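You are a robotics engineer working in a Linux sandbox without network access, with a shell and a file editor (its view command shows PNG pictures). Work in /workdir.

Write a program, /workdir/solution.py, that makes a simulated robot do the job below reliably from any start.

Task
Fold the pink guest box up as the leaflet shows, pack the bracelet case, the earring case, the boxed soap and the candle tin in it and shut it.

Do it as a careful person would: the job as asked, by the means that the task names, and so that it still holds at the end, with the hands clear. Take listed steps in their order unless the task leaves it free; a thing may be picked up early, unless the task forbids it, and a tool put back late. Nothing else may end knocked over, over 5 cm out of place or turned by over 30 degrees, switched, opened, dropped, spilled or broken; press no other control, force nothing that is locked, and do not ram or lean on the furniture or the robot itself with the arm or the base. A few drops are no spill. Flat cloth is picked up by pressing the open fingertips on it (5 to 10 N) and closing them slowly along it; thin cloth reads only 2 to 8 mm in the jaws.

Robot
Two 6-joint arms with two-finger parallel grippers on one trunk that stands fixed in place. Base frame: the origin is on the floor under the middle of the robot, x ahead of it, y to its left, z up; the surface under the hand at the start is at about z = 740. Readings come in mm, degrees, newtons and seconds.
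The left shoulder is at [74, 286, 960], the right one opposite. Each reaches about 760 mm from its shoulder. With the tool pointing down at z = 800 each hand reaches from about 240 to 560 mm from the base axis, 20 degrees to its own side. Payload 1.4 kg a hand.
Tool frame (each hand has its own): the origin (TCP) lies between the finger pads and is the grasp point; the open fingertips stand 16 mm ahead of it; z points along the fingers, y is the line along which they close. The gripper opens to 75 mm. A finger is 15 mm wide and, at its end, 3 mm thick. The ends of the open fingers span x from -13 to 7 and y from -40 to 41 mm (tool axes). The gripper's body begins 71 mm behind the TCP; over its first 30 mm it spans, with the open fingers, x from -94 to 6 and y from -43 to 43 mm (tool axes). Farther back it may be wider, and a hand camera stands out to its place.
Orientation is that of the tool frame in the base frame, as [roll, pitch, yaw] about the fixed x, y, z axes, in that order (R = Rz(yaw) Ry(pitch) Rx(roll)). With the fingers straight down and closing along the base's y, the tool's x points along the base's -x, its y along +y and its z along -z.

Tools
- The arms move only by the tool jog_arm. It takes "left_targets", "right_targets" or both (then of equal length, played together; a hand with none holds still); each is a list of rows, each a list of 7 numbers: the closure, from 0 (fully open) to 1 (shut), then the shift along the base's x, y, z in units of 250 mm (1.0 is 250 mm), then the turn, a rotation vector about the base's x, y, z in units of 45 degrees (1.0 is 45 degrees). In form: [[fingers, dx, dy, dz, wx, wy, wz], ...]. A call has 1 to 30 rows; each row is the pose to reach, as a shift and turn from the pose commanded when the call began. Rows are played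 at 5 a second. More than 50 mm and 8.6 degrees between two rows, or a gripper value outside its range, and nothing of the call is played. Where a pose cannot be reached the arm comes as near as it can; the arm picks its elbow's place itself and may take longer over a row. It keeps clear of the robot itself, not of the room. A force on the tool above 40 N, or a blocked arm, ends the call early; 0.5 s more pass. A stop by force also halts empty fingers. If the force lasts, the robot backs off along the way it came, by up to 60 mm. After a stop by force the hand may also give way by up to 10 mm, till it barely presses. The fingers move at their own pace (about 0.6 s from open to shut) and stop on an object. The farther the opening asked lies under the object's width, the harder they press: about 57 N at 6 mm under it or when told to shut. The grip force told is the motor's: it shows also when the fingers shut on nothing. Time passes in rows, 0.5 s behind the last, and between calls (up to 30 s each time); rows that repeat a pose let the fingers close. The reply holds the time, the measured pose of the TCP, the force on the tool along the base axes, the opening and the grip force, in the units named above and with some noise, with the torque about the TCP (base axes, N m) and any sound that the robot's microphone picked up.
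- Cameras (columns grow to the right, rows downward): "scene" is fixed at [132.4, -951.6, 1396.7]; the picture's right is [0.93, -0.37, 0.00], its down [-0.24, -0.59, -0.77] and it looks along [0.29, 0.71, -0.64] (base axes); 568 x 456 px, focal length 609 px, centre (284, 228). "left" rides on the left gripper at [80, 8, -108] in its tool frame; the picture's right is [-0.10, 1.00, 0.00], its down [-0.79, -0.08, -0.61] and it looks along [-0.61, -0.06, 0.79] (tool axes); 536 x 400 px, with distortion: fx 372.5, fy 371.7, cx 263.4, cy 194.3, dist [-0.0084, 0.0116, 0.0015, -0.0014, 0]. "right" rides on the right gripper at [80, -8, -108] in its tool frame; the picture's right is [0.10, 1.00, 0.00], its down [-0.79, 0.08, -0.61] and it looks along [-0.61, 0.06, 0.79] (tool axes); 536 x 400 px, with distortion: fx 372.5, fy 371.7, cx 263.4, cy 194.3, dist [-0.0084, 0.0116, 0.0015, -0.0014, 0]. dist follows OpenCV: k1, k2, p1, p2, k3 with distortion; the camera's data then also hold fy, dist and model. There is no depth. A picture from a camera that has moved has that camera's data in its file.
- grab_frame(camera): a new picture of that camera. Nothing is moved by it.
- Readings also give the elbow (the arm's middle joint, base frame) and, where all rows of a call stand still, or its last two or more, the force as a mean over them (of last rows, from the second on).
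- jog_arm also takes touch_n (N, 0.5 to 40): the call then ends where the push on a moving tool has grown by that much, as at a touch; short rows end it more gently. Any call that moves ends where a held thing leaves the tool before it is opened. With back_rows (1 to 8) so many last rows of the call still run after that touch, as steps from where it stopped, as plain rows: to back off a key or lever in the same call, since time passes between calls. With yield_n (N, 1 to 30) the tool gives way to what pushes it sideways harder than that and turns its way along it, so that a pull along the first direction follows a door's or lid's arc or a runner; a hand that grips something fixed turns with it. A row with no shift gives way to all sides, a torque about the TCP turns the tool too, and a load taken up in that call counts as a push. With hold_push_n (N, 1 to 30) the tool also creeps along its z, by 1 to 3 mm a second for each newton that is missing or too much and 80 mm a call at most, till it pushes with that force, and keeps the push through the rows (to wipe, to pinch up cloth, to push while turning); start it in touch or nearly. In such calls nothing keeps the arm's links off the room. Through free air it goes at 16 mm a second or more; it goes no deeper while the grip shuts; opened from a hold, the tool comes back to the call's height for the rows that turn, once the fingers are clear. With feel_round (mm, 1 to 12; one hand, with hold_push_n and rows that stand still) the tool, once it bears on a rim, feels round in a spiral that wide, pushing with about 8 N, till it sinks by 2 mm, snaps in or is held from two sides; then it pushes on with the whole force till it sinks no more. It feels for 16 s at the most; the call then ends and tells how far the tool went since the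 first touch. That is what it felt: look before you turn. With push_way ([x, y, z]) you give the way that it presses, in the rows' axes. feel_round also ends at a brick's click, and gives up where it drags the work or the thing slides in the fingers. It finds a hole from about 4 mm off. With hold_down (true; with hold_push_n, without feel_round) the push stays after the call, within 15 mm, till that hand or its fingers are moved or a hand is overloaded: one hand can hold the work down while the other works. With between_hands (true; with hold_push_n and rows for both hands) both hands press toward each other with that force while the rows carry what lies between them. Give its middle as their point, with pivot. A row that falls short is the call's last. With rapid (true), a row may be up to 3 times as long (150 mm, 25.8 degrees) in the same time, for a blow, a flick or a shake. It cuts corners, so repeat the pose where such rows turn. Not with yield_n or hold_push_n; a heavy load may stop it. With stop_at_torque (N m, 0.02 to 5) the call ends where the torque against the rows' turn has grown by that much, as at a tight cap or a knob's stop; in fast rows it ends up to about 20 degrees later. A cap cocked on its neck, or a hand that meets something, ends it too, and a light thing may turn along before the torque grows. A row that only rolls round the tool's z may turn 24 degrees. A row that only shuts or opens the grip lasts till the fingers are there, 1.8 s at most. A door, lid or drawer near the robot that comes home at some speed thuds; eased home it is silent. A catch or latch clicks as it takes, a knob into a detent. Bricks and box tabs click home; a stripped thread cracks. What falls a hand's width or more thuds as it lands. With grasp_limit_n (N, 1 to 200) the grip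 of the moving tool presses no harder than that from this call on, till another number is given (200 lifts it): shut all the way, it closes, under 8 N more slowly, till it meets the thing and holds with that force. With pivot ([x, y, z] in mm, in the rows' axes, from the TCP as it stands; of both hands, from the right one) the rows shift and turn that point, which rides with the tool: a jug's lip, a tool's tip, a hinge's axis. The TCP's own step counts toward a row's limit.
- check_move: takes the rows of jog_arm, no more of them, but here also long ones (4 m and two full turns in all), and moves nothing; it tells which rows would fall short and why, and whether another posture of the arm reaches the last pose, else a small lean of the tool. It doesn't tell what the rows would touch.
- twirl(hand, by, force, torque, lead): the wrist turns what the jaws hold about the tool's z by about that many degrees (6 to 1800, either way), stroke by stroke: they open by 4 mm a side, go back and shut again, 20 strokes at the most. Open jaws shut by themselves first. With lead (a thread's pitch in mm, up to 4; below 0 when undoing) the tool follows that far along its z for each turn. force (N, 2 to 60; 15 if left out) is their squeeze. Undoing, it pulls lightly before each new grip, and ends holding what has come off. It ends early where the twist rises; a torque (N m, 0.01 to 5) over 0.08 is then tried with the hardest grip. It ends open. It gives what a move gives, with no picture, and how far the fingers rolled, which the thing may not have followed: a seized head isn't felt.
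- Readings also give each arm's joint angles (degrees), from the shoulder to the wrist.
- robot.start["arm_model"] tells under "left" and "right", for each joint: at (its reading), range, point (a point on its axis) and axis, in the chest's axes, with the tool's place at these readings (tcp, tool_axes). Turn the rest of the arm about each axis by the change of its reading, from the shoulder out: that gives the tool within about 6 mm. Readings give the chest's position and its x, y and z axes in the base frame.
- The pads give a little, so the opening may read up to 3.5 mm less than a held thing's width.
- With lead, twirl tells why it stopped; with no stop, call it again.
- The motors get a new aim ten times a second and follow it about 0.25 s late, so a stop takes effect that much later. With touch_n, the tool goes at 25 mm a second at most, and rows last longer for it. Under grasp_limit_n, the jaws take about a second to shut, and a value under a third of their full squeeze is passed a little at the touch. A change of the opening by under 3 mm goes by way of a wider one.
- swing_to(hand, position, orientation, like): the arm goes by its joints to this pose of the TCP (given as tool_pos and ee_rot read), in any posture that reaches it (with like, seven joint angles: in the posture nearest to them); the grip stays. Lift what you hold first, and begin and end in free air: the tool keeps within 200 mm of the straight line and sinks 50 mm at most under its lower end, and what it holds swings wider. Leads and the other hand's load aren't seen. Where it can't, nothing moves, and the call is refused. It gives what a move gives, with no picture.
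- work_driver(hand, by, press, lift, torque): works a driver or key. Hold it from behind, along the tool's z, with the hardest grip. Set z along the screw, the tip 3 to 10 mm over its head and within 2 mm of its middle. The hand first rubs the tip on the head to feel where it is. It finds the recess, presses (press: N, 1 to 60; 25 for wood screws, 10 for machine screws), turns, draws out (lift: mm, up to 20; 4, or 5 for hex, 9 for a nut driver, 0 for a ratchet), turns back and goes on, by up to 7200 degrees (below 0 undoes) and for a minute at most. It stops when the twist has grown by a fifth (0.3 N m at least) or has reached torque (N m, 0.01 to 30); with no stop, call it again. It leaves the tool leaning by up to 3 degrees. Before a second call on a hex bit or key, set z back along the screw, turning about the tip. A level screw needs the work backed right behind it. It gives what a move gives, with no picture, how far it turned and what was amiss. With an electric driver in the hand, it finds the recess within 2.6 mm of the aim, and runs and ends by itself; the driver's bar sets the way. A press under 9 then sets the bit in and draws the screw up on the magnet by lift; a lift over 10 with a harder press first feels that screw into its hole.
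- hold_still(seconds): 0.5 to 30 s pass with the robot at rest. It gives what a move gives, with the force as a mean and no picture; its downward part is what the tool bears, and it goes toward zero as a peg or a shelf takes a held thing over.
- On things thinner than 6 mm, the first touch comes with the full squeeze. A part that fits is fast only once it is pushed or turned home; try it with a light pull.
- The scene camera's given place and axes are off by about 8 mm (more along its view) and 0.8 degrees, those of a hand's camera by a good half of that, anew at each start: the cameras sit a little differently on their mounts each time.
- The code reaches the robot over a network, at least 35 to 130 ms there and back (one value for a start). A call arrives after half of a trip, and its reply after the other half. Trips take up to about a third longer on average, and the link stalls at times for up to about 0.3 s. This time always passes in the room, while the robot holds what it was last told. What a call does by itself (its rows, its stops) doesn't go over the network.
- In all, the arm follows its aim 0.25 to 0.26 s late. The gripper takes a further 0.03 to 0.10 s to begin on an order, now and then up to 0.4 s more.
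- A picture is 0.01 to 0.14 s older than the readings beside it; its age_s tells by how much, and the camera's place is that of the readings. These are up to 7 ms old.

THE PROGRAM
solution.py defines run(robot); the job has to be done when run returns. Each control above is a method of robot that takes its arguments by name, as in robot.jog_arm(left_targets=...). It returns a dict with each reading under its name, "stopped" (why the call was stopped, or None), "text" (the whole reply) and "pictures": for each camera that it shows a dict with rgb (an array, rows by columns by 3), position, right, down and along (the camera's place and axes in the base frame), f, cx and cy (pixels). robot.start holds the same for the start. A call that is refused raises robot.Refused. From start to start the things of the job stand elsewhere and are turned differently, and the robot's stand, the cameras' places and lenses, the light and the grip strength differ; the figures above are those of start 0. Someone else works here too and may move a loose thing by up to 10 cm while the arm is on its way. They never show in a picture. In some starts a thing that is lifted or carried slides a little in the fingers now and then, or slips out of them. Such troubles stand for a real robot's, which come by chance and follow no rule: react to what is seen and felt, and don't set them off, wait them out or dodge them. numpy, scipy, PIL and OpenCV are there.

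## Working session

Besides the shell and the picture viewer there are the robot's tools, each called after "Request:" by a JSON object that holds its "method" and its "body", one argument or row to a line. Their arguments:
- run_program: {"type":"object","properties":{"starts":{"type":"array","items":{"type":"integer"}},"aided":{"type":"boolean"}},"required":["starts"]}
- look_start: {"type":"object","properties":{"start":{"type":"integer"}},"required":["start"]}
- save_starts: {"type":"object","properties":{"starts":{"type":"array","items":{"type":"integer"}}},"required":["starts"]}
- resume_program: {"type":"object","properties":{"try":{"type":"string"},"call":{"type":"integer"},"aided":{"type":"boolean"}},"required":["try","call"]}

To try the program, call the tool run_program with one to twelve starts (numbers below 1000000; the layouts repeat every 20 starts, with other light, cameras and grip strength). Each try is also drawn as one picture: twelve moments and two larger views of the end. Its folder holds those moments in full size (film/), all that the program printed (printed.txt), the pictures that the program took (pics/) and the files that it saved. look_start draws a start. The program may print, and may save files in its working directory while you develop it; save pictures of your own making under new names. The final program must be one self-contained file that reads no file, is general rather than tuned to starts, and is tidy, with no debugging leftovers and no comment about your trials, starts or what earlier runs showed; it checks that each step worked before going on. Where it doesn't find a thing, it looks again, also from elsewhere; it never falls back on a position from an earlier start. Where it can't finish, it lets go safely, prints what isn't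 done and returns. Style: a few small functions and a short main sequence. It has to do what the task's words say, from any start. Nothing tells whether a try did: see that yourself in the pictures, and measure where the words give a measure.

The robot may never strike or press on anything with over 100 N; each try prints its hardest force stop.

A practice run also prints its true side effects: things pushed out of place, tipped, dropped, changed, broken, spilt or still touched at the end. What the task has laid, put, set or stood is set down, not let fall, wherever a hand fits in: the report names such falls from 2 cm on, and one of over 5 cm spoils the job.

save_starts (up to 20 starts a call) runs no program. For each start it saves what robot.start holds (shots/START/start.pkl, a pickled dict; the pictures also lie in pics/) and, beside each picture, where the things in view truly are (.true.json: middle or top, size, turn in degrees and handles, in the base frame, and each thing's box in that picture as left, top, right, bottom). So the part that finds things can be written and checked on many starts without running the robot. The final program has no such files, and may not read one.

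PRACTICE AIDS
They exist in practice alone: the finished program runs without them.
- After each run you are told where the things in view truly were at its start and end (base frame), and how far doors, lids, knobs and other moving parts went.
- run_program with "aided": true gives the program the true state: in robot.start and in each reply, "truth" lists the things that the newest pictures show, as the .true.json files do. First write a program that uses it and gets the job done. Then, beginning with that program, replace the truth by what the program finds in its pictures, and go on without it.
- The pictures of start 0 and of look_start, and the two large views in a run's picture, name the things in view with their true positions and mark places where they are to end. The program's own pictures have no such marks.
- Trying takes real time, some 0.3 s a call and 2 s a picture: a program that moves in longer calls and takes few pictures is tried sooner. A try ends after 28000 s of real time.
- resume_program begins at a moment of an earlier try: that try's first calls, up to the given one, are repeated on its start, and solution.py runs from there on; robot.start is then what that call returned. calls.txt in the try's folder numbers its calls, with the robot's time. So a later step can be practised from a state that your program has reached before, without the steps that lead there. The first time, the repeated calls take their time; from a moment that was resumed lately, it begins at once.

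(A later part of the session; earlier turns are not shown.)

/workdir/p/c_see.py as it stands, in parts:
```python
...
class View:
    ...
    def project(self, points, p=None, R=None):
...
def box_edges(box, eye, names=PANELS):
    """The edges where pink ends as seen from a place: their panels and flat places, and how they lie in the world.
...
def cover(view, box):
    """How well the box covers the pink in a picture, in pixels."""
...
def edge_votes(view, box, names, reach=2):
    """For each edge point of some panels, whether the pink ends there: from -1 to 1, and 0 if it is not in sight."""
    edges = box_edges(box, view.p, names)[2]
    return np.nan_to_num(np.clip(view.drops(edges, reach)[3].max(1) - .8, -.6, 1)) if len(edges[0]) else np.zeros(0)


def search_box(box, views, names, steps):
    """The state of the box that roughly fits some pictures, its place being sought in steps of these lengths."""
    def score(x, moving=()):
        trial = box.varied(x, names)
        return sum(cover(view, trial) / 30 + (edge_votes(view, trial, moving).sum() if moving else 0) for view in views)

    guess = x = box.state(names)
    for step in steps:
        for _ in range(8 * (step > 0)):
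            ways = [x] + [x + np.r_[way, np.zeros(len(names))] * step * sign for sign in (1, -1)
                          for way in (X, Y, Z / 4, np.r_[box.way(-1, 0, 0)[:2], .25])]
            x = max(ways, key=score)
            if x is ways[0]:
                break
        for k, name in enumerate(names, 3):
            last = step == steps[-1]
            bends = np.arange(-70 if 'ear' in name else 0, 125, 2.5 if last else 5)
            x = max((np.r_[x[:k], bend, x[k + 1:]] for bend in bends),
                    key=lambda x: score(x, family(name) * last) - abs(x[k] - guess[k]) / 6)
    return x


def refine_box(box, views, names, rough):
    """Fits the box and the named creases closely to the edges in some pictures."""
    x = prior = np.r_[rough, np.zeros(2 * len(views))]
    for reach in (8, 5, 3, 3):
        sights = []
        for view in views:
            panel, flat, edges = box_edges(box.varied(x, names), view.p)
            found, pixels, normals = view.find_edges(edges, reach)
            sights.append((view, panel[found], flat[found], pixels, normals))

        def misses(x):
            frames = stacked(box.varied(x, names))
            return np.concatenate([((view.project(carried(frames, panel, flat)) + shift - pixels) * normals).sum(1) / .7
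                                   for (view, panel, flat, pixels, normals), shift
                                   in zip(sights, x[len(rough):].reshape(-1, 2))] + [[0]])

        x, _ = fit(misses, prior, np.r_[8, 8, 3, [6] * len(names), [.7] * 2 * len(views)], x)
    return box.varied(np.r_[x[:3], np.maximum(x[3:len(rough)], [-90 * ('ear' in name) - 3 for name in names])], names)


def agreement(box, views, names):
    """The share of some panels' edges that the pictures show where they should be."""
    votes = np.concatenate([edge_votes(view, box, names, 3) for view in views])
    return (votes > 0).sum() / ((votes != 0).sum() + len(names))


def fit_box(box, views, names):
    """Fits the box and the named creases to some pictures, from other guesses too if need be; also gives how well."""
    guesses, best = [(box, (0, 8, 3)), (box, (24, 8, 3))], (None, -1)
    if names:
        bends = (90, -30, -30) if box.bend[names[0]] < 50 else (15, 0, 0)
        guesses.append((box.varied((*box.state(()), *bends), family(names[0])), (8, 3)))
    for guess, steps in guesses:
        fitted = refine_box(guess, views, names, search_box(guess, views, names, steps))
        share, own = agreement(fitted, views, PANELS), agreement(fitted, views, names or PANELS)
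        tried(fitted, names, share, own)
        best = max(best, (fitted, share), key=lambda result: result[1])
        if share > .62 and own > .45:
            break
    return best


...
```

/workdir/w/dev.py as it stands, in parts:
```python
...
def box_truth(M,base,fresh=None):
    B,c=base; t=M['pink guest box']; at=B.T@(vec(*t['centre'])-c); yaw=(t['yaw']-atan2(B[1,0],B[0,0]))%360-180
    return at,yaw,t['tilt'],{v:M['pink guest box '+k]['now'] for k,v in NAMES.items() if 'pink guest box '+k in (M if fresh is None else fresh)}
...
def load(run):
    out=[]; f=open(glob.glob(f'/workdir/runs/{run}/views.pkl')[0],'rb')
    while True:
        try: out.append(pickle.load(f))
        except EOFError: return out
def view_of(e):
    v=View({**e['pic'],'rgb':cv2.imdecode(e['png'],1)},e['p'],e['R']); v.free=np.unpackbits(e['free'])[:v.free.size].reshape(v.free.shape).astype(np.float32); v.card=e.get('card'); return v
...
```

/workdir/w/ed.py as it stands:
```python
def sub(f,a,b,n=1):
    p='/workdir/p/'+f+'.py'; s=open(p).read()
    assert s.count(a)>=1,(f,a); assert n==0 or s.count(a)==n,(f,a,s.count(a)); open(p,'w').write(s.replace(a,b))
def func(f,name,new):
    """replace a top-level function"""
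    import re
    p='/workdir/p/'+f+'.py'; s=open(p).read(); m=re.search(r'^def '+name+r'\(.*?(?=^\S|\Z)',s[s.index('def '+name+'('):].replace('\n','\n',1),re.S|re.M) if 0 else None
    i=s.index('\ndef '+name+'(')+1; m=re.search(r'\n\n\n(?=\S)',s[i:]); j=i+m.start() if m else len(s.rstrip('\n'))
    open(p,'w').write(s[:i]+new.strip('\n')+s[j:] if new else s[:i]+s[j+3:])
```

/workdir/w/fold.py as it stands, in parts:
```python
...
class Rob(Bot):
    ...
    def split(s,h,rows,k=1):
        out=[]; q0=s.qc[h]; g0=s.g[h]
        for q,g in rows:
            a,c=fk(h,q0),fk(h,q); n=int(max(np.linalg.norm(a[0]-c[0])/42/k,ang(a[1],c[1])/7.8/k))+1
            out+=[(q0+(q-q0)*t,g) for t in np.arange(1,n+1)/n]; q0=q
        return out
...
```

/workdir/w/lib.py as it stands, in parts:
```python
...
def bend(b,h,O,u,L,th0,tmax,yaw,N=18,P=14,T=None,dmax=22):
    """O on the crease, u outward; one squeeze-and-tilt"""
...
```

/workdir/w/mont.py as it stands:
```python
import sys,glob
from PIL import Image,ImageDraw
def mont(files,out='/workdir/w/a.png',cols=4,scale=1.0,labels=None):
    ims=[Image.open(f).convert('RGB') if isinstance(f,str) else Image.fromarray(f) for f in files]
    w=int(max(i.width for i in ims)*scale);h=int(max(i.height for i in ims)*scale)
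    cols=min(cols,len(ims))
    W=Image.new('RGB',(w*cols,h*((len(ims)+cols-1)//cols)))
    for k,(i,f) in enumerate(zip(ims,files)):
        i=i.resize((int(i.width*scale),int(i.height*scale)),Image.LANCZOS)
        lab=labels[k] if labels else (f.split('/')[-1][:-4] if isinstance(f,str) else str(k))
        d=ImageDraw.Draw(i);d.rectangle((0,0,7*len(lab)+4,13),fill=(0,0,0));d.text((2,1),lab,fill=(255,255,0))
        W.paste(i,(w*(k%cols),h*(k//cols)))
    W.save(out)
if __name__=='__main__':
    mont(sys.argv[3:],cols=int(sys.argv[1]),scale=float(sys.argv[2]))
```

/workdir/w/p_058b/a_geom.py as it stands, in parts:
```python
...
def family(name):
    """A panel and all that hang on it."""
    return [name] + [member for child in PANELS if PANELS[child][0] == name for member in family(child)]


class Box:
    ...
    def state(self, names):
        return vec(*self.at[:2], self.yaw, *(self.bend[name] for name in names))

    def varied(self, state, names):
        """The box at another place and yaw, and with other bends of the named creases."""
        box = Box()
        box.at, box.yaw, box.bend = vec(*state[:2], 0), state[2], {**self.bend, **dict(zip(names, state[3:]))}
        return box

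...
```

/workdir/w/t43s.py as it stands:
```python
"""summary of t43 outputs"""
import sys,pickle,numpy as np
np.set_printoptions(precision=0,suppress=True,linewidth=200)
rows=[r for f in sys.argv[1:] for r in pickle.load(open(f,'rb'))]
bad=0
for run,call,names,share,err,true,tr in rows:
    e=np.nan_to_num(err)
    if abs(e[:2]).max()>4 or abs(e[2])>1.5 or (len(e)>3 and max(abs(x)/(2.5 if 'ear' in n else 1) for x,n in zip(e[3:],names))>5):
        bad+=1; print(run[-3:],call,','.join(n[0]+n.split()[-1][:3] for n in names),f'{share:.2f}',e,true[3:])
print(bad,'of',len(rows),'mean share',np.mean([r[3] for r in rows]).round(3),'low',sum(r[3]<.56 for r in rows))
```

```bash
cd /workdir; for s in 154 144 147 142; do echo == $s; grep -n -B6 -A14 "left the tool" runs/058_start$s/log.txt | grep -v "^--" | cut -c1-230 | awk '/rolled/{p=1} p' | head -26; done
```

```text
== 154
75-263 rolled [-69.  17.] 0  Efn=90 Eff=90 F=89 T=97 I=51 | l [-84.  98.  28.] off [-1. -1. 13.] w 24 g 5 f [-2.  2.  8.]
76:   ! 265 ['stopped in row 6 (left hand): the held thing left the tool; the commanded pose is now the measured one']
77:RETRY HeldUp('stopped in row 6 (left hand): the held thing left the tool; the commanded pose is now the measured one') ['attempt', 'fold_front', 'roll_front', 'lock_front', 'move', 'play', 'heed']
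78-266 retry [-69.  21.] 0  F=64 T=55 I=32 
79-276 see [-68.  24.] 0.9 q0.67 err [1.3 3.5] 0.4 F=50/50 I=42/86 own 0.67/0.58
80-280 see [-68.  23.] 0.9 q0.55 err [0.7 2.1] 0.4 F=52/50 I=39/86 own 0.55/0.53 0.55/0.53 0.44/0.12
81-282 see [-69.  22.] 1.0 q0.61 err [-0.1  1.6] 0.5 F=51/50 I=40/86 own 0.61/0.63 0.61/0.63 0.56/0.55
82-286 rolled [-69.  21.] 0  F=88 T=93 I=58 | l [-85. 103.  27.] off [ 0. -1. 12.] w 25 g 1 f [-6.  4.  6.]
83-289 shut [-69.  22.] 0  T=70 I=110 | l [-86. 110.   9.] off [ -1.  -0. -11.] w 9 g 37 f [ 4. -4. -5.]
84-   ! 290 ['heard: click, click']
85-290 down [-70.  22.] 0  T=82 I=99 | l [-86. 110.  -2.] off [-1. -0. -4.] w 9 g 9 f [-1.  1. 18.]
86-300 see [-67.  23.] 0.5 q0.62 err [2.5 1.6] 0.1 F=87/90 own 0.62/0.78 0.62/0.78 0.32/0.00
87-KEPT fold_front 300 667.3 cpu 152
88-303 edge [-69.  22.] 0  T=90 I=90 | r [  30. -223.   -5.] off [-0. -2. -3.] w 61 g 8 f [-3. -0. 18.]
89-305 held [-69.  22.] 0   | r [   3. -222.   -1.] off [-27.  -2.   0.] w 12 g 0 f [-2. -2. 11.]
90-310 see [-71.  22.] 0.7 q0.73 err [-2.   0.5] 0.2 Wf=3/0 own 0.73/0.91
91-313 edge [-69.  22.] 1   | r [  28. -219.   -5.] off [ 1.  3. -3.] w 64 g 13 f [-3.  1. 18.]
== 144
105-331 rolled [64. 55.] -1  Efn=90 Eff=90 F=88 T=97 I=44 | l [ 49. 135.  28.] off [-1. -4. 13.] w 30 g 5 f [-2.  3.  6.]
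106:   ! 333 ['stopped in row 6 (left hand): the held thing left the tool; the commanded pose is now the measured one']
107:RETRY HeldUp('stopped in row 6 (left hand): the held thing left the tool; the commanded pose is now the measured one') ['attempt', 'fold_front', 'roll_front', 'lock_front', 'move', 'play', 'heed']
108-334 retry [64. 60.] -1  F=65 T=55 I=32 
109-344 see [66. 63.] -0.4 q0.76 err [2.1 2.6] 0.2 F=52/50 I=39/87 own 0.76/0.63
110-348 see [64. 63.] -0.5 q0.75 err [0.7 2.9] 0.1 F=52/50 I=39/87 own 0.75/0.80
111-352 rolled [64. 60.] -1  Sn=91 Efn=94 Eff=94 F=74 T=49 I=71 | l [ 50. 147.  47.] off [-1.  1. 32.] w 41 g 13 f [ 3.  1. 14.]
112-355 shut [64. 60.] -1  Efn=90 Eff=90 F=90 T=63 I=117 | l [ 49. 147.  44.] off [-1. -4. 24.] w 8 g 52 f [ 7. -4.  8.]
113-   ! 356 ['heard: click, click']
114-356 down [64. 60.] -1  T=80 I=100 | l [ 51. 148.  -1.] off [ 1. -3. -3.] w 9 g 6 f [ 3. -1. 18.]
115-366 see [67. 64.] -0.5 q0.69 err [3.4 4. ] 0.2 F=157/90 own 0.69/0.33 0.69/0.33 0.56/0.33
116-KEPT fold_front 366 793.5 cpu 154
117-bring [345.6 -70.2] [31.5 39.   0. ] 0
118-373 see [93. 99.] -0.6 q0.50 err [-0.3  1.3] 0.1 Sf=92/91 Sn=92/91 own 0.48/0.63 0.48/0.63 0.50/0.70
119-375 see [94. 99.] -0.5 q0.52 err [0.4 1.7] 0.1 Sf=92/91 Sn=92/91 own 0.49/0.59 0.49/0.59 0.52/0.71
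120-bring [373.2 -36. ] [4.7 4.1 0. ] 1
121-382 see [95. 98.] -0.8 q0.72 err [0.9 0.5] -0.1 Sf=92/91 Sn=84/91 own 0.72/0.88
== 147
76-273 rolled [-52.  83.] -2  Efn=90 Eff=90 F=88 T=97 I=46 | l [-64. 163.  27.] off [ 2. -2. 12.] w 28 g 3 f [ 5. -4.  6.]
77:   ! 275 ['stopped in row 6 (left hand): the held thing left the tool; the commanded pose is now the measured one']
78:RETRY HeldUp('stopped in row 6 (left hand): the held thing left the tool; the commanded pose is now the measured one') ['attempt', 'fold_front', 'roll_front', 'lock_front', 'move', 'play', 'heed']
79-276 retry [-52.  88.] -2  Efn=88 Eff=88 F=67 T=56 I=32 
80-286 see [-50.  90.] -0.7 q0.61 err [1.8 2.7] 1.0 F=53/50 I=38/87 own 0.61/0.53 0.61/0.53 0.27/0.35
81-290 see [-51.  87.] -1.0 q0.75 err [ 1.2 -0.8] 0.7 F=49/50 I=44/87 own 0.75/0.63
82-294 rolled [-52.  87.] -2  Efn=91 Eff=91 F=74 I=63 | l [-65. 175.  46.] off [-1.  6. 31.] w 35 g 12 f [ 4. -1. 14.]
83-297 shut [-52.  87.] -2  Efn=90 Eff=90 F=89 T=74 I=96 | l [-65. 175.  49.] off [-1. -0. 29.] w 7 g 57 f [ 2. -1. 13.]
84-298 down [-52.  87.] -2   | l [-69. 176.  40.] off [-5.  1. 38.] w 7 g 9 f [-2.  5. 36.]
85-301 shut [-52.  87.] -2  Sn=91 T=47 I=126 | l [-66. 173.  48.] off [-1. -2. 33.] w 6 g 58 f [ 2. -1. 15.]
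86-302 down [-52.  87.] -2  T=55 I=106 | l [-69. 175.  40.] off [-5.  0. 38.] w 8 g 13 f [ 2.  1. 36.]
87-305 shut [-52.  87.] -2  T=35 I=130 | l [-66. 173.  48.] off [-1. -2. 37.] w 6 g 57 f [ 1.  0. 16.]
88-306 down [-52.  87.] -2  T=43 I=120 | l [-69. 176.  40.] off [-4.  1. 38.] w 7 g 14 f [ 2.  1. 37.]
89-309 shut [-52.  87.] -2  T=37 I=130 | l [-66. 173.  48.] off [-1. -2. 33.] w 6 g 57 f [ 1.  1. 13.]
90-310 down [-52.  87.] -2  T=41 I=125 | l [-68. 176.  40.] off [-4.  1. 38.] w 7 g 15 f [ 1. -0. 36.]
91-RETRY Failed('the tabs did not click home') ['attempt', 'fold_front', 'roll_front']
92-312 retry [-52.  87.] -2  F=52 T=44 I=73 
== 142
64-245 rolled [-64.  -7.] 6  Efn=90 Eff=90 F=89 T=97 I=50 | l [-88.  73.  26.] off [-1. -2. 11.] w 26 g 5 f [ 1. -1.  5.]
65:   ! 247 ['stopped in row 6 (left hand): the held thing left the tool; the commanded pose is now the measured one']
66:RETRY HeldUp('stopped in row 6 (left hand): the held thing left the tool; the commanded pose is now the measured one') ['attempt', 'fold_front', 'roll_front', 'lock_front', 'move', 'play', 'heed']
67-248 retry [-63.  -1.] 5  F=65 T=55 I=32 
68-258 see [-63.   2.] 6.1 q0.78 err [0.1 3. ] 0.8 F=52/50 I=39/87 own 0.78/0.70
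69-262 see [-64.  -0.] 6.1 q0.72 err [-0.2  0.7] 0.8 F=50/50 I=42/87 own 0.72/0.91
70-266 rolled [-63.  -1.] 5  Efn=91 Eff=91 F=77 T=49 I=74 | l [-89.  81.  44.] off [-2.  2. 30.] w 38 g 13 f [-3.  3. 15.]
71-   ! 267 ['stopped in row 9 (left hand): the force on the tool passed its limit at 40 N (the readings are from after the stop); the commanded pose is now the measured one']
72-RETRY HeldUp('stopped in row 9 (left hand): the force on the tool passed its limit at 40 N (the readings are from after the stop); the commanded pose is now the measured one') ['attempt', 'fold_front', 'roll_front', 'lock_front
73-268 retry [-64.   2.] 6  Efn=88 Eff=88 F=60 T=55 I=45 
74-278 see [-64.   3.] 5.9 q0.73 err [-0.5  1.3] -0.5 F=48/50 I=58/100 own 0.73/0.69
75-282 see [-63.   2.] 6.0 q0.74 err [0.6 0.6] -0.4 F=49/50 I=56/100 own 0.74/0.95
76-286 rolled [-64.   2.] 6  Eff=96 F=77 T=41 I=83 | l [-89.  86.  45.] off [-2.  4. 30.] w 35 g 14 f [-5.  6. 14.]
77-289 shut [-64.   2.] 6  Eff=90 F=90 T=68 I=112 | l [-88.  88.  38.] off [-1. -0. 18.] w 8 g 59 f [ 4. -2.  8.]
78-   ! 290 ['heard: click, click']
79-   closing 10 4.3
80-291 down [-64.   2.] 6  T=90 I=90 | l [-88.  89.  -1.] off [-0.  0. -3.] w 10 g 5 f [ 2. -1. 19.]
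```

```bash
cd /workdir; for s in 141 143 148 152 153 155 159; do echo == $s; grep -A7 " rolled " runs/058_start$s/log.txt | cut -c1-200; done; python w/t43s.py /tmp/x/base_a.pkl
```

```text
== 141
275 rolled [ 8. 47.] -1  Efn=90 Eff=90 F=89 T=97 I=39 | l [ -5. 126.  26.] off [ 2. -4. 12.] w 33 g 4 f [ 2. -0.  6.]
278 shut [ 8. 47.] -1  T=69 I=111 | l [ -7. 137.   9.] off [ -1.   1. -11.] w 9 g 46 f [ 4. -3. -4.]
   ! 279 ['heard: click, click']
279 down [ 8. 47.] -1  T=82 I=98 | l [ -7. 137.  -2.] off [-0.  1. -4.] w 9 g 10 f [-0.  0. 18.]
289 see [ 9. 45.] -1.2 q0.72 err [ 0.6 -1.5] -0.2 F=88/90 own 0.72/0.38 0.72/0.38 0.57/0.12
KEPT fold_front 289 669.6 cpu 135
bring [355.8 -89.7] [-8.3 57.8  0. ] 1
296 see [ -3. 104.] -0.1 q0.86 err [0.8 1. ] -0.1 Sf=94/91 Sn=89/90 own 0.86/0.91
== 143
311 rolled [44. 99.] 0  Efn=90 Eff=90 F=88 T=97 I=45 | l [ 32. 178.  26.] off [ 1. -4. 12.] w 29 g 5 f [-2.  2.  5.]
314 shut [44. 99.] 0  T=69 I=111 | l [ 31. 187.  14.] off [ 0. -1. -6.] w 9 g 60 f [-2.  1. -2.]
   ! 315 ['heard: click, click']
   closing 9 4.7
316 down [44. 99.] 0  T=83 I=98 | l [ 31. 187.  -2.] off [ 1. -1. -4.] w 9 g 5 f [ 2. -3. 18.]
326 see [46. 99.] -0.2 q0.73 err [2.1 0.2] -0.2 F=88/90 own 0.73/0.48
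KEPT fold_front 326 692.8 cpu 136
bring [344.7 -79. ] [-4.3 47.1  0. ] 0
== 148
313 rolled [ 7. -1.] 0  Efn=90 Eff=90 F=88 T=97 I=39 | l [-8. 77. 30.] off [ 1. -5. 15.] w 32 g 6 f [ 3. -2.  7.]
316 shut [ 7. -1.] 0  F=90 T=70 I=110 | l [-9. 88. 10.] off [  0.  -0. -10.] w 9 g 27 f [ 3. -3. -4.]
317 down [ 7. -1.] 0   | l [-9. 88.  7.] off [0. 0. 5.] w 9 g 27 f [-1.  1. 21.]
320 shut [ 7. -1.] 0   | l [-8. 87. 15.] off [ 1. -1.  0.] w 8 g 53 f [ 2. -2.  1.]
   ! 321 ['heard: click, click']
321 down [ 7. -1.] 0  T=84 I=96 | l [-9. 88. -0.] off [ 0. -1. -2.] w 9 g 12 f [-0. -0. 18.]
331 see [ 6. -3.] 0.2 q0.60 err [-0.8 -1.8] -0.0 F=85/90 own 0.60/0.54 0.60/0.54 0.50/0.47
KEPT fold_front 331 712.0 cpu 164
== 152
279 rolled [-79.  68.] -0  Efn=92 Eff=90 F=90 T=98 I=44 | l [-94. 147.  27.] off [-1. -2. 13.] w 27 g 5 f [-4.  3.  8.]
282 shut [-79.  68.] -0  Sn=88 Efn=90 T=71 I=109 | l [-96. 156.   9.] off [ -3.   2. -11.] w 9 g 37 f [ 5. -3. -4.]
283 down [-79.  68.] -0   | l [-96. 156.   5.] off [-3.  2.  3.] w 9 g 37 f [-2.  2. 22.]
286 shut [-79.  68.] -0  T=74 I=107 | l [-95. 156.  13.] off [-1.  1. -2.] w 9 g 56 f [ 4. -2. -0.]
   ! 287 ['heard: click, click']
287 down [-79.  68.] -0  T=83 I=98 | l [-94. 157.  -0.] off [-1.  2. -2.] w 9 g 14 f [-0. -1. 20.]
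297 see [-80.  70.] 0.1 q0.59 err [-1.4  1.4] 0.3 F=89/90 own 0.59/0.46 0.59/0.46 0.14/0.05
KEPT fold_front 297 664.6 cpu 139
== 153
277 rolled [-43.  -7.] 0  Efn=90 Eff=90 F=88 T=97 I=48 | l [-57.  73.  24.] off [ 2. -2. 10.] w 29 g 3 f [-4.  2.  6.]
280 shut [-43.  -7.] 0  F=90 T=69 I=111 | l [-60.  81.  12.] off [-1. -1. -8.] w 9 g 54 f [ 4. -4. -3.]
   ! 281 ['heard: click, click']
281 down [-44.  -7.] 0  T=83 I=98 | l [-58.  82.  -1.] off [ 1. -0. -3.] w 9 g 9 f [ 2. -1. 18.]
291 see [-43.  -7.] 0.1 q0.78 err [1.1 0.1] 0.1 F=86/90 own 0.78/0.56
KEPT fold_front 291 667.2 cpu 135
bring [354.1 -84. ] [42.9 52.   0. ] 0
298 see [-1. 44.] -0.9 q0.76 err [1.2 0.9] 0.1 Sf=92/90 Sn=89/90 own 0.76/0.76
== 155
244 rolled [-96.  -4.] 1  Sn=90 Efn=90 Eff=90 F=88 T=97 I=48 | l [-89.  75.  27.] off [-0. -4. 12.] w 27 g 4 f [-6.  4.  8.]
247 shut [-96.  -4.] 1  T=70 I=110 | l [-91.  85.   9.] off [ -2.  -1. -11.] w 8 g 45 f [ 2. -2. -5.]
   ! 248 ['heard: click, click']
248 down [-97.  -4.] 1  T=82 I=98 | l [-90.  84.  -1.] off [-1. -1. -3.] w 10 g 10 f [ 0. -0. 19.]
258 see [-96.  -4.] 1.6 q0.78 err [-0.3 -0.3] 0.4 F=86/90 own 0.78/0.57
KEPT fold_front 258 577.5 cpu 124
261 edge [-96.  -4.] 1  T=90 I=90 | r [   5. -249.   -4.] off [-0. -3. -2.] w 59 g 9 f [-2. -1. 17.]
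263 held [-96.  -4.] 1   | r [ -18. -251.    0.] off [-24.  -4.   2.] w 8 g 0 f [-4.  3. 14.]
== 159
350 rolled [-86. 105.] 0  Efn=90 Eff=90 F=88 T=97 I=46 | l [-100.  184.   27.] off [-0. -3. 13.] w 27 g 3 f [-5.  2.  7.]
353 shut [-86. 105.] -1  T=69 I=111 | l [-101.  193.   14.] off [-1.  0. -6.] w 8 g 57 f [-4.  1. -2.]
   ! 354 ['heard: click, click']
354 down [-86. 105.] -1  T=83 I=97 | l [-100.  193.   -2.] off [-0. -0. -4.] w 9 g 11 f [ 3. -2. 18.]
364 see [-86. 107.] -0.4 q0.75 err [0.4 2.4] 0.6 F=89/90 own 0.75/0.93
KEPT fold_front 364 803.4 cpu 157
367 edge [-85. 105.] 0   | r [   9. -141.   -4.] off [ 1. -3. -3.] w 64 g 15 f [ 5.  2. 17.]
369 held [-85. 105.] 0  Wf=4 | r [ -15. -141.    0.] off [-23.  -3.   2.] w 14 g 0 f [-2.  4. 16.]Traceback (most recent call last):
  File "/workdir/w/t43s.py", line 4, in <module>
    rows=[r for f in sys.argv[1:] for r in pickle.load(open(f,'rb'))]
                                                       ~~~~^^^^^^^^
FileNotFoundError: [Errno 2] No such file or directory: '/tmp/x/base_a.pkl'
```

```bash
cd /workdir; tail -22 runs/058_start151/log.txt | cut -c1-330; cat w/dry.py; python w/t43s.py /tmp/x/base_a.pkl
```

```text
101 see [-0.  1.] -0.1 q0.74 err [-1.3  1.3] 0.0 Sf=7/6 own 0.74/0.85
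104 edge [ 2. -0.] -0   | r [108. -62.  -4.] off [ 2.  3. -2.] w 66 g 9 f [ 0.  0. 17.]
106 held [-5.  0.] -0  Sf=18 | r [ 77. -62.  -3.] off [-28.   3.  -1.] w 0 g 37 f [2. 0. 7.]
111 see [-7.  0.] -0.1 q0.83 err [-2.   0.2] -0.0 Sf=18/18 own 0.83/0.93
room right 4.7
   sweep right [111.7 -75.2   5.4] 12 [  0.2 110.    0. ] 44.0
   ! 112 ['left hand out of reach, approached as far as the arm can: row 8 (row 8: the arm would meet the other arm; short by 4.0 mm and 1.0 degrees)']
RETRY HeldUp('the left arm could not swing') ['attempt', 'fold_sides', 'fold_up', 'sweep', 'park', 'fly', 'swing']
113 retry [-5.  0.] -0   
   ! 118 ['left hand out of reach, approached as far as the arm can: row 1 (row 1: the arm would meet the other arm; short by 17.0 mm and 5.0 degrees)']
RETRY HeldUp('the left arm could not swing') ['attempt', 'recover', 'park_both', 'park', 'fly', 'swing']
119 retry [-5.  0.] -0   
   ! 124 ['left hand out of reach, approached as far as the arm can: row 1 (row 1: the arm would meet the other arm; short by 15.0 mm and 4.0 degrees)']
RETRY HeldUp('the left arm could not swing') ['attempt', 'recover', 'park_both', 'park', 'fly', 'swing']
125 retry [-5.  0.] -0   
   ! 130 ['left hand out of reach, approached as far as the arm can: row 1 (row 1: the arm would meet the other arm; short by 15.0 mm and 5.0 degrees)']
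RETRY HeldUp('the left arm could not swing') ['attempt', 'recover', 'park_both', 'park', 'fly', 'swing']
131 retry [-5.  0.] -0   
   ! 136 ['left hand out of reach, approached as far as the arm can: row 1 (row 1: the arm would meet the other arm; short by 17.0 mm and 5.0 degrees)']
FAILED folding the sides HeldUp('the left arm could not swing') ['attempt', 'recover', 'park_both', 'park', 'fly', 'swing']
137 end [-5.  0.] -0   
KEPT failed 137 232.4 cpu 65
"""kinematic dry run: python3 w/dry.py START..."""
import sys,os,time; os.makedirs('/tmp/dry',exist_ok=True); os.chdir('/tmp/dry'); sys.path.insert(0,'/workdir/w')
from dev import *
import dev,lay,kin
class Fake:
    class Refused(Exception): pass
    def __init__(s,n):
        s.start=pickle.load(open(f'/workdir/shots/{n}/start.pkl','rb')); s.start['truth']=list(lay.truth(n).values())
        s.r={**s.start,'text':'','stopped':None,'t':0}; s.cmd={h:kin.pose(s.r,h) for h in kin.SIGN}; s.bot=None
    def set(s,h,p,R,q):
        s.cmd[h]=(p,R); s.r=dict(s.r); s.r[h+'_tool_pos']=list(p); s.r[h+'_ee_rot']=list(Rotation.from_matrix(R).as_euler('xyz',degrees=True)); s.r[h+'_joint angles']=list(np.insert(q,2,0))
    def swing_to(s,hand,position,orientation,like): s.set(hand,vec(*position),Rotation.from_euler('xyz',orientation,degrees=True).as_matrix(),np.delete(like,2)); return s.r
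    def jog_arm(s,left_targets=None,right_targets=None,rapid=False,**kw):
        for h,rows in (('left',left_targets),('right',right_targets)):
            if not rows: continue
            p0,R0=s.cmd[h]; arm=getattr(s.bot,h); other=s.bot.other(arm); worst=np.full(4,999.); things=s.bot.things(); fn=[f.name for f in traceback.extract_stack() if '/p/' in f.filename]
            for i,w in enumerate(rows):
                p=p0+np.array(w[1:4])*250; R=turn(np.array(w[4:])*45)@R0; q,e=arm.angles(p,R); e=min(e,(q-LOWEST).min(),(HIGHEST-q).min())
                b=np.array([[arm.balls(q,75*(1-w[0]))]*2]); tp,tR=arm.tool(q)
                hg=hand_gap(Aim(tp+tR@TIP,tR,75*(1-w[0])),things) if 'fly' in fn and 2<i<len(rows)-3 else 99
                worst=np.minimum(worst,[e,arm.room(b),arm_gap(b,s.bot.lying(other)),hg]) if 'fly' in fn else np.minimum(worst,[e,99,arm_gap(b,s.bot.lying(other)),99])
            if worst[0]<-1 or worst[1:3].min()<-3 or worst[3]<-1: print('TIGHT',fn[1:-1],h,worst.round(0))
            q2=arm.solve(arm.aim._replace(force=NONE))[1] if arm.aim.force.any() else q; s.set(h,*arm.pose(q2),q2); s.cmd[h]=(p,R); s.r[h+'_width']=max(75*(1-w[0]),s.item if w[0]==1 and ('pick_up' in fn or 'put_down' in fn) else 2.5*('turn_ear' in fn)); s.r[h+'_finger_force']=50; s.r['t']+=len(rows)/5+.6; s.r['text']='click click' if 'lock_front' in fn else ''
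        return s.r
    def hold_still(s,seconds): s.r['t']+=seconds; return {**s.r,'text':'','left_width':45,'right_width':45}
def take(robot,arm): robot.link.r.r['t']+=2
dev.fit_box=lambda box,views,names:(box,1)
def tk(robot,arm):
    robot.link.r.r['t']+=2; v=type('V',(),{})(); v.p=arm.aim.p+arm.aim.R@(arm.mount[0]-TIP); return v
dev.take=tk; dev.fit_item=lambda *a:True; dev.seen=lambda *a:0
def find(r):
    for it in r.items:
        if it.at is None: it.at,it.R,_=item_truth(MEM,r.true_base,it.name)
dev.find_items=find; STEPS[1]=('items',find)
pu=dev.pick_up
def pick_up(robot,arm,item,pick):
    robot.link.r.item=item.size[1]; print('  pick',item.name,arm.name,item.at,round(heading(pick.R@down())),round(np.degrees(np.arccos(-pick.R[2,2]))),pick.width); return pu(robot,arm,item,pick)
dev.pick_up=pick_up
dev.note=lambda *a: a[0][:3] in('   ','KEP') and a[0]!='   sweep' or print(' ',*a,[f.name for f in traceback.extract_stack() if '/p/' in f.filename][1:-1] if a[0]=='room' else '')
for n in map(int,sys.argv[1:]):
    MEM.clear(); f=Fake(n); r=Robot(Spy(f)); f.bot=r; t=MEM['pink guest box']; c=vec(*t['centre'][:2],752); r.true_base=turn(Z*(t['yaw']%360-180)),c; print('START',n,c[:2]); t0=time.time()
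    for a in (r.left,r.right): a.base=r.true_base; a.errors=np.zeros(24); r.settle(a); r.swing(a,r.rest(a))
    go(r,1); print('  t',round(f.r['t']),round(time.time()-t0))
141 423 ffla 0.74 [ 5. -1. -1.  3.] [22.]
142 256 ffro,iinn 0.78 [  0.   3.   1.   3. -48.] [50. 87.]
142 260 ffro,iinn 0.72 [ -0.   1.   1.  -0. -44.] [50. 87.]
142 276 ffro,iinn 0.73 [ -1.   1.  -0.  -2. -42.] [ 50. 100.]
142 280 ffro,iinn 0.74 [  1.   1.  -0.  -1. -43.] [ 50. 100.]
142 375 nwin 0.84 [  3.   0.  -1. -29.] [96.]
143 619 bbac,llid 0.74 [ 5.  3. -0. -3.  1.] [88. 94.]
144 342 ffro,iinn 0.76 [  2.   3.   0.   2. -48.] [50. 87.]
144 346 ffro,iinn 0.75 [  1.   3.   0.   3. -48.] [50. 87.]
144 364 ffro 0.69 [ 3.  4.  0. 68.] [90.]
144 387 fsid,nsid 0.61 [ 0. 13.  0.  2. -0.] [91. 90.]
144 447 fwin 0.52 [-0.  4. -0. 30.] [24.]
144 467 fsid,nsid 0.57 [-2. 15.  0.  2.  0.] [91. 90.]
144 510 ffla 0.73 [ 1.  5.  0. -3.] [70.]
144 583 bbac,llid 0.68 [-2.  5. -0. -3.  5.] [ 0. 18.]
144 602 bbac,llid 0.63 [ -1.   2.   0. -18.  18.] [15. 72.]
144 617 bbac,llid 0.46 [-3.  4. -0. -6.  7.] [15. 72.]
144 637 bbac,llid 0.54 [-2.  4.  0. -3. 10.] [23. 70.]
144 650 bbac,llid 0.38 [  0. -14.  -2.  43.   9.] [27. 81.]
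144 663 bbac,llid 0.57 [ 6.  6. -1. -3. 30.] [ 0. 56.]
144 667 bbac,llid 0.20 [ 21. -12.  -1.   3.   0.] [ 0. 66.]
144 681 bbac,llid 0.31 [ 17. -52.   1.  66. -53.] [ 0. 61.]
147 284 ffro,iinn 0.61 [  2.   3.   1.   3. -49.] [50. 87.]
147 288 ffro,iinn 0.75 [  1.  -1.   1.  -0. -43.] [50. 87.]
147 320 ffro,iinn 0.75 [  1.   0.   0.  -2. -42.] [ 52. 117.]
147 324 ffro,iinn 0.79 [  0.   0.   0.  -1. -44.] [ 52. 117.]
147 356 ffro,iinn 0.78 [  2.   0.   0.  -3. -42.] [ 52. 105.]
147 360 ffro,iinn 0.75 [  1.   0.   0.  -2. -43.] [ 52. 105.]
147 392 ffro,iinn 0.72 [ -0.  -0.   0.  -3. -44.] [ 52. 106.]
147 396 ffro,iinn 0.76 [  0.   0.   0.  -2. -43.] [ 52. 106.]
148 236 iinn 0.61 [ 6.  1. -0.  4.] [7.]
148 246 iinn 0.35 [7. 1. 0. 4.] [8.]
148 271 iinn 0.60 [9. 1. 0. 3.] [16.]
148 410 nwin 0.93 [ -0.  -1.  -0. -27.] [96.]
34 of 231 mean share 0.797 low 9
```

```bash
cd /workdir; grep -B3 -A1 "would meet" runs/058_start1{41,42,43,54}/log.txt | cut -c1-260; (python w/t43.py /tmp/x/t1.pkl 058_start153:373 058_start142:375 058_start148:410,236,246,271 058_start152:328 058_start155:307 058_start144:364,387 058_start141:423 058_start143:619)
```

```text
runs/058_start141/log.txt-168 see [35. 53.] 0.0 q0.64 err [0.5 3.4] 0.0 Sn=16/16 own 0.64/0.15 0.64/0.15 0.55/0.13
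runs/058_start141/log.txt-   sweep right [-111.8  -66.     5.4] 0 [-0. 82.  0.] 44.0
runs/058_start141/log.txt-174 top [35. 50.] 0  Sn=149 Efn=-36 Eff=-40 Ebn=-36 | r [ 24. -12.  20.] off [-1.  0.  2.] w 75 g 0 f [-9. -2. 17.]
runs/058_start141/log.txt:   ! 177 ['left hand out of reach, approached as far as the arm can: row 9 (row 9: the arm would meet the other arm; short by 11.0 mm and 0.0 degrees)']
runs/058_start141/log.txt-183 see [35. 51.] -0.1 q0.90 err [-0.6  1.3] -0.1 Sn=91/92 Efn=-38/-39 Ebn=-38/-39 own 0.90/0.96
--
runs/058_start142/log.txt-111 see [1. 2.] 0.1 q0.77 err [0.1 1.4] 0.7 Sn=18/17 own 0.77/0.89
runs/058_start142/log.txt-   sweep right [-111.7  -75.1    5.4] 0 [19.9 82.   0. ] 44.0
runs/058_start142/log.txt-117 top [2. 0.] 0  Sn=149 Efn=-33 Ebn=-33 | r [ -9. -74.  18.] off [-0. -0. -0.] w 75 g 0 f [-8. -1. 16.]
runs/058_start142/log.txt:   ! 120 ['left hand out of reach, approached as far as the arm can: row 8 (row 8: the arm would meet the other arm; short by 6.0 mm and 0.0 degrees)']
runs/058_start142/log.txt-126 see [2. 0.] 0.1 q0.84 err [ 0.5 -0.3] -0.2 Sn=91/92 Efn=-38/-39 Ebn=-38/-39 own 0.84/0.90
--
runs/058_start143/log.txt-192 see [72. 92.] -2.6 q0.85 err [-0.5  1.3] 0.4 Sn=27/26 own 0.85/0.91
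runs/058_start143/log.txt-   sweep right [-113.5  -60.9    9.5] 0 [ 3.8 81.9  0. ] 44.0
runs/058_start143/log.txt-197 top [72. 91.] -3  Sn=146 Efn=-24 Ebn=-24 | r [57. 28. 18.] off [-1.  2. -0.] w 75 g 0 f [-8. -1. 15.]
runs/058_start143/log.txt:   ! 200 ['left hand out of reach, approached as far as the arm can: row 8 (row 8: the arm would meet the other arm; short by 4.0 mm and 0.0 degrees)']
runs/058_start143/log.txt-206 see [71. 92.] -2.4 q0.85 err [-0.8  1.2] -0.4 Sn=87/88 Efn=-25/-27 Ebn=-26/-27 own 0.85/0.82
--
runs/058_start154/log.txt-112 see [1. 2.] 0.1 q0.80 err [-2.6  0.8] -0.4 Sn=21/19 own 0.80/0.89
runs/058_start154/log.txt-   sweep right [-111.7  -75.2    5.4] 0 [-0.1 82.   0. ] 44.0
runs/058_start154/log.txt-118 top [5. 1.] 0  Sn=148 Efn=-32 Ebn=-32 | r [ -7. -71.  19.] off [2. 2. 1.] w 75 g 1 f [-8. -1. 16.]
runs/058_start154/log.txt:   ! 121 ['left hand out of reach, approached as far as the arm can: row 9 (row 9: the arm would meet the other arm; short by 10.0 mm and 0.0 degrees)']
runs/058_start154/log.txt-127 see [4. 0.] 0.3 q0.79 err [-0.8 -0.6] -0.2 Sn=91/92 Efn=-37/-38 Ebn=-37/-38 own 0.79/0.83
--
runs/058_start154/log.txt-   home [-0.2  3.3  0. ] [ 0.2  0.4 -1.9]
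runs/058_start154/log.txt-496 at [-29.  37.] 1   | r [ 126. -445.   11.] off [ 1. -4.  6.] w 74 g 0 f [-0. -0.  1.]
runs/058_start154/log.txt-497 shut [-29.  37.] 1   | r [ 126. -445.    8.] off [ 1. -4.  3.] w 52 g 30 f [ 2. -1.  0.]
runs/058_start154/log.txt:   ! 498 ['right hand out of reach, approached as far as the arm can: row 17 (row 17: the arm would meet the other arm; short by 4.0 mm and 1.0 degrees)']
runs/058_start154/log.txt-    fit candle t [ 123. -449.   89.] 0.77 0.88 err [ 4.6  2.  -0.7] 0 tilt 1/1
153 373 ['Wn'] 0.94 [  0.2   0.4  -0.1 -24.7] [94.] 0.94/0.98 2.7
142 375 ['Wn'] 0.83 [  2.9   0.4  -0.6 -29.5] [96.] 0.83/0.84 2.2
148 236 ['I'] 0.61 [ 5.7  1.5 -0.1  3.7] [7.] 0.61/0.49 0.61/0.49 0.48/0.51 4.8
148 246 ['I'] 0.35 [7.3 0.9 0.1 3.9] [8.] 0.35/0.34 0.35/0.34 0.15/0.08 5.1
148 271 ['I'] 0.54 [9.5 1.1 0.5 2.8] [16.] 0.54/0.44 0.54/0.44 0.39/0.53 5.6
148 410 ['Wn'] 0.93 [ -0.1  -1.3  -0.4 -27.3] [96.] 0.93/0.99 2.3
152 328 ['Wf'] 0.74 [11.1  0.6 -2.3  2. ] [96.] 0.74/0.98 1.7
155 307 ['Sf', 'Sn'] 0.81 [ 4.6  1.2 -1.   3.5 -2.6] [90. 90.] 0.81/0.90 4.3
144 364 ['F'] 0.70 [ 3.6  4.1  0.2 67.8] [90.] 0.70/0.31 0.70/0.31 0.53/0.07 4.5
144 387 ['Sf', 'Sn'] 0.61 [ 0.1 12.5  0.4  1.9 -0.2] [91. 90.] 0.61/0.84 0.61/0.84 0.61/0.84 8.1
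141 423 ['P'] 0.74 [ 4.7 -1.1 -0.6  3.3] [22.] 0.74/0.89 1.6
143 619 ['B', 'L'] 0.74 [ 4.6  2.9 -0.5 -3.2  1.5] [88. 94.] 0.74/0.87 2.8
```

```bash
cd /workdir; cat > w/ov2.py <<'E'
"""ov2.py RUN:call ... : views with the true box (left) and the fitted box (right)"""
import sys,os; os.makedirs('/tmp/x',exist_ok=True); os.chdir('/tmp/x'); sys.path.insert(0,'/workdir/w')
from dev import *
from mont import mont
ims=[];labs=[]
for arg in sys.argv[1:]:
  run,c=arg.split(':'); c=int(c); g=[e for e in load(run) if c-1<=e['call']<=c+2]; views=[view_of(e) for e in g]
  names=[n for n in g[0]['tag'][6:].split(',') if n]; box=Box(); box.at,box.yaw,box.bend=g[0]['box']; fitted,_=fit_box(box,views,names)
  true=box.varied(box.state(()),()); true.at,true.yaw,tilt,b=box_truth(g[-1]['truth'],g[-1]['true_base']); true.bend.update({n:b[n] for n in names}); true.at[2]=0
  print(box.state(names),fitted.state(names),true.state(names))
  for v in views:
   for bx in (true,fitted):
    im=v.picture['rgb'].copy(); panel,flat,edges=box_edges(bx,v.p); vo=edge_votes(v,bx,PANELS,3)
    for (x,y),k in zip(v.project(edges[0]),vo):
        if abs(x)<2000 and abs(y)<2000: cv2.circle(im,(int(x),int(y)),1,(0,255,0) if k>0 else (0,0,255) if k<0 else (90,90,90),-1)
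    ims+=[im]; labs+=[f"{run[-3:]} {(vo>0).sum()}/{(vo!=0).sum()} cover {cover(v,bx)/30:.0f} own {edge_votes(v,bx,names).sum():.0f}"]
mont(ims[:12],cols=4,scale=.75,labels=labs)
E
python w/ov2.py 058_start153:373 058_start148:410 058_start152:328
```

```text
[-1.3 45.  -0.4 92.8] [ 0.2 42.4 -0.1 69.6] [ 0.  42.   0.  94.3]
[46.7 39.8  1.4 92.8] [47.5 40.   1.9 68.8] [47.6 41.4  2.2 96.1]
[-78.   66.9  -0.2  92.8] [-68.8  68.6  -2.5  98.5] [-79.9  67.9  -0.2  96.5]
```

View /workdir/w/a.png

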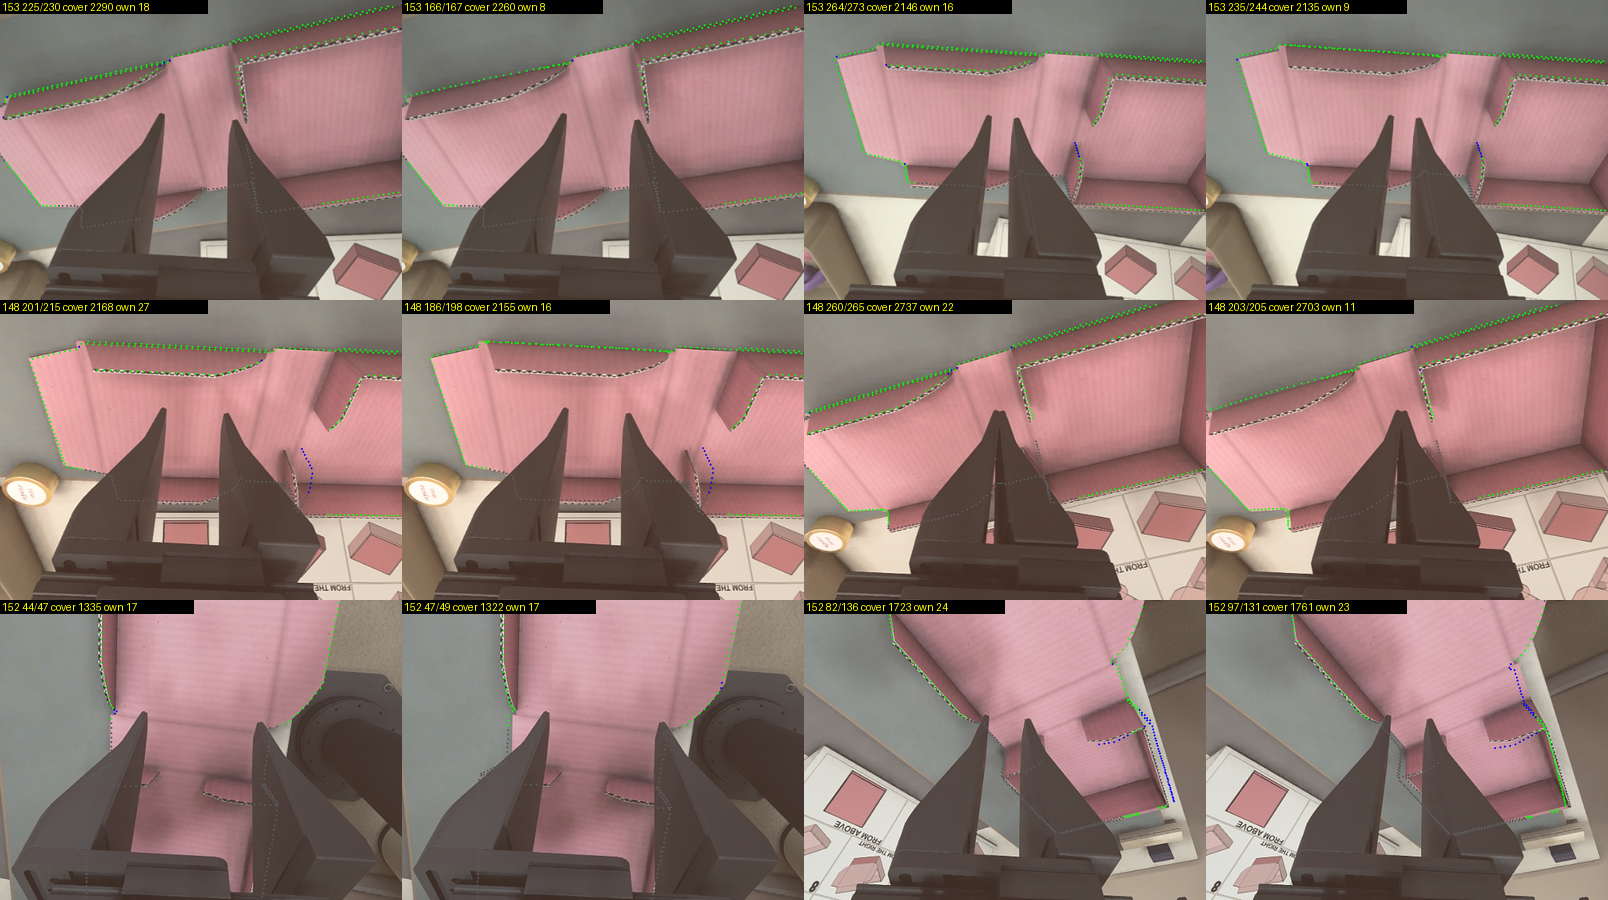

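```bash
cd /workdir; cat > w/t44.py <<'E'
import sys,os; os.makedirs('/tmp/x',exist_ok=True); os.chdir('/tmp/x'); sys.path.insert(0,'/workdir/w')
from dev import *
for arg in sys.argv[1:]:
  run,c=arg.split(':'); c=int(c); g=[e for e in load(run) if c-1<=e['call']<=c+2]; views=[view_of(e) for e in g]
  names=[n for n in g[0]['tag'][6:].split(',') if n]; box=Box(); box.at,box.yaw,box.bend=g[0]['box']
  for steps in ((0,),(0,8),(0,8,3)): print(search_box(box,views,names,steps))
  x=search_box(box,views,names,(0,8,3))
  for b in range(55,106,5):
    t=box.varied(np.r_[x[:3],b,x[4:]],names); print(b,[round(cover(v,t)/30) for v in views],[round(edge_votes(v,t,family(names[0])).sum()) for v in views],[len(edge_votes(v,t,family(names[0]))) for v in views])
E
python w/t44.py 058_start153:373 058_start148:410
```

```text
[-1.3 45.  -0.4 72.5]
[-1.3 45.   1.6 65. ]
[ 1.7 42.   0.9 65. ]
55 [2187, 2075] [-13, -19] [37, 38]
60 [2225, 2114] [-10, 0] [37, 37]
65 [2264, 2148] [5, 2] [34, 34]
70 [2257, 2125] [-16, -16] [34, 27]
75 [2244, 2125] [-16, -19] [30, 31]
80 [2244, 2125] [-16, -16] [39, 28]
85 [2243, 2125] [-7, 0] [71, 60]
90 [2243, 2125] [-8, 4] [68, 60]
95 [2243, 2125] [-29, -17] [64, 59]
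100 [2243, 2125] [-31, -19] [65, 59]
105 [2243, 2125] [-31, -20] [64, 59]
[ 46.7  39.8   1.4 100. ]
[46.7 39.8  3.4 65. ]
[46.7 39.8  3.4 65. ]
55 [2062, 2647] [-20, -12] [37, 37]
60 [2116, 2679] [-1, -7] [38, 38]
65 [2147, 2714] [-7, 10] [38, 34]
70 [2101, 2700] [-16, -13] [27, 35]
75 [2101, 2690] [-16, -17] [27, 30]
80 [2101, 2690] [-17, -17] [28, 39]
85 [2101, 2689] [-19, -12] [59, 71]
90 [2101, 2689] [7, 10] [59, 67]
95 [2101, 2689] [-16, -6] [59, 64]
100 [2101, 2689] [-23, -16] [59, 65]
105 [2101, 2689] [-24, -17] [59, 64]
```

```bash
cd /workdir; python - <<'E'
import sys; sys.path.insert(0,'/workdir/w')
from ed import *
sub('c_see',"""            bends = np.arange(-70 if 'ear' in name else 0, 125, 2.5 if last else 5)
""","""            bends = np.arange(*bend_range(name), 2.5 if last else 5)
""")
sub('c_see',"""def search_box(""","""def bend_range(name):
    return -70 if 'ear' in name else -2, 94 if name in ('front', 'back') else 125


def search_box(""")
sub('c_see',"""    return box.varied(np.r_[x[:3], np.maximum(x[3:len(rough)], [-90 * ('ear' in name) - 3 for name in names])], names)""",
"""    return box.varied([*x[:3], *(np.clip(bend, *bend_range(name)) for bend, name in zip(x[3:], names))], names)""")
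sub('c_see',"""        share, own = agreement(fitted""","""        again = search_box(guess.varied(fitted.state(()), ()), views, names, (0,))
        if abs(again - fitted.state(names)).max() > 5:
            fitted = refine_box(guess, views, names, again)
        share, own = agreement(fitted""")
E
(python w/t43.py /tmp/x/t1.pkl 058_start153:373 058_start142:375 058_start148:410,236,246,271 058_start152:328 058_start155:307 058_start144:364,387,447,583,602 058_start141:423 058_start143:619 058_start159:432)
```

```text
153 373 ['Wn'] 0.94 [ 0.5  0.6 -0.  -0.8] [94.] 0.94/0.95 2.6
142 375 ['Wn'] 0.86 [ 2.7  0.6 -0.4 -0.7] [96.] 0.86/0.94 2.7
148 236 ['I'] 0.62 [ 5.6  1.5 -0.1  3.7] [7.] 0.62/0.49 1.9
148 246 ['I'] 0.36 [7.3 0.9 0.1 3.9] [8.] 0.36/0.34 0.36/0.34 0.14/0.08 7.2
148 271 ['I'] 0.54 [9.5 1.1 0.5 2.8] [16.] 0.54/0.43 0.54/0.43 0.40/0.53 7.7
148 410 ['Wn'] 0.93 [ 0.2 -0.9 -0.3 -0.2] [96.] 0.93/0.96 3.7
152 328 ['Wf'] 0.74 [11.1  0.6 -2.3  2. ] [96.] 0.74/0.98 2.5
155 307 ['Sf', 'Sn'] 0.81 [ 4.6  1.2 -1.   3.6 -2.6] [90. 90.] 0.81/0.90 5.4
144 364 ['F'] 0.68 [ 3.5  0.3  0.2 -1.8] [90.] 0.68/0.00 0.68/0.00 0.53/0.02 6.1
144 387 ['Sf', 'Sn'] 0.61 [ 0.1 12.4  0.5  1.9 -0.2] [91. 90.] 0.61/0.83 0.61/0.83 0.61/0.83 14.2
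144 447 ['Wf'] 0.53 [-1.4  3.1 -0.3  1.1] [24.] 0.53/0.97 0.53/0.97 0.53/0.97 6.9
144 583 ['B', 'L'] 0.60 [-2.   5.  -0.  -2.   4.5] [ 0. 18.] 0.60/0.65 0.60/0.65 0.34/0.05 14.6
144 602 ['B', 'L'] 0.58 [ -1.4   2.1   0.1 -17.1  20.6] [15. 72.] 0.58/0.32 0.15/0.23 0.57/0.50 12.9
141 423 ['P'] 0.74 [ 4.8 -1.1 -0.6  3.3] [22.] 0.74/0.89 1.7
143 619 ['B', 'L'] 0.74 [ 4.5  2.6 -0.4 -2.8 22.8] [88. 94.] 0.74/0.95 4.3
159 432 ['Wn'] 0.61 [-1.7  4.2 -0.1  1.8] [18.] 0.61/0.73 0.61/0.73 0.61/0.73 10.6
```

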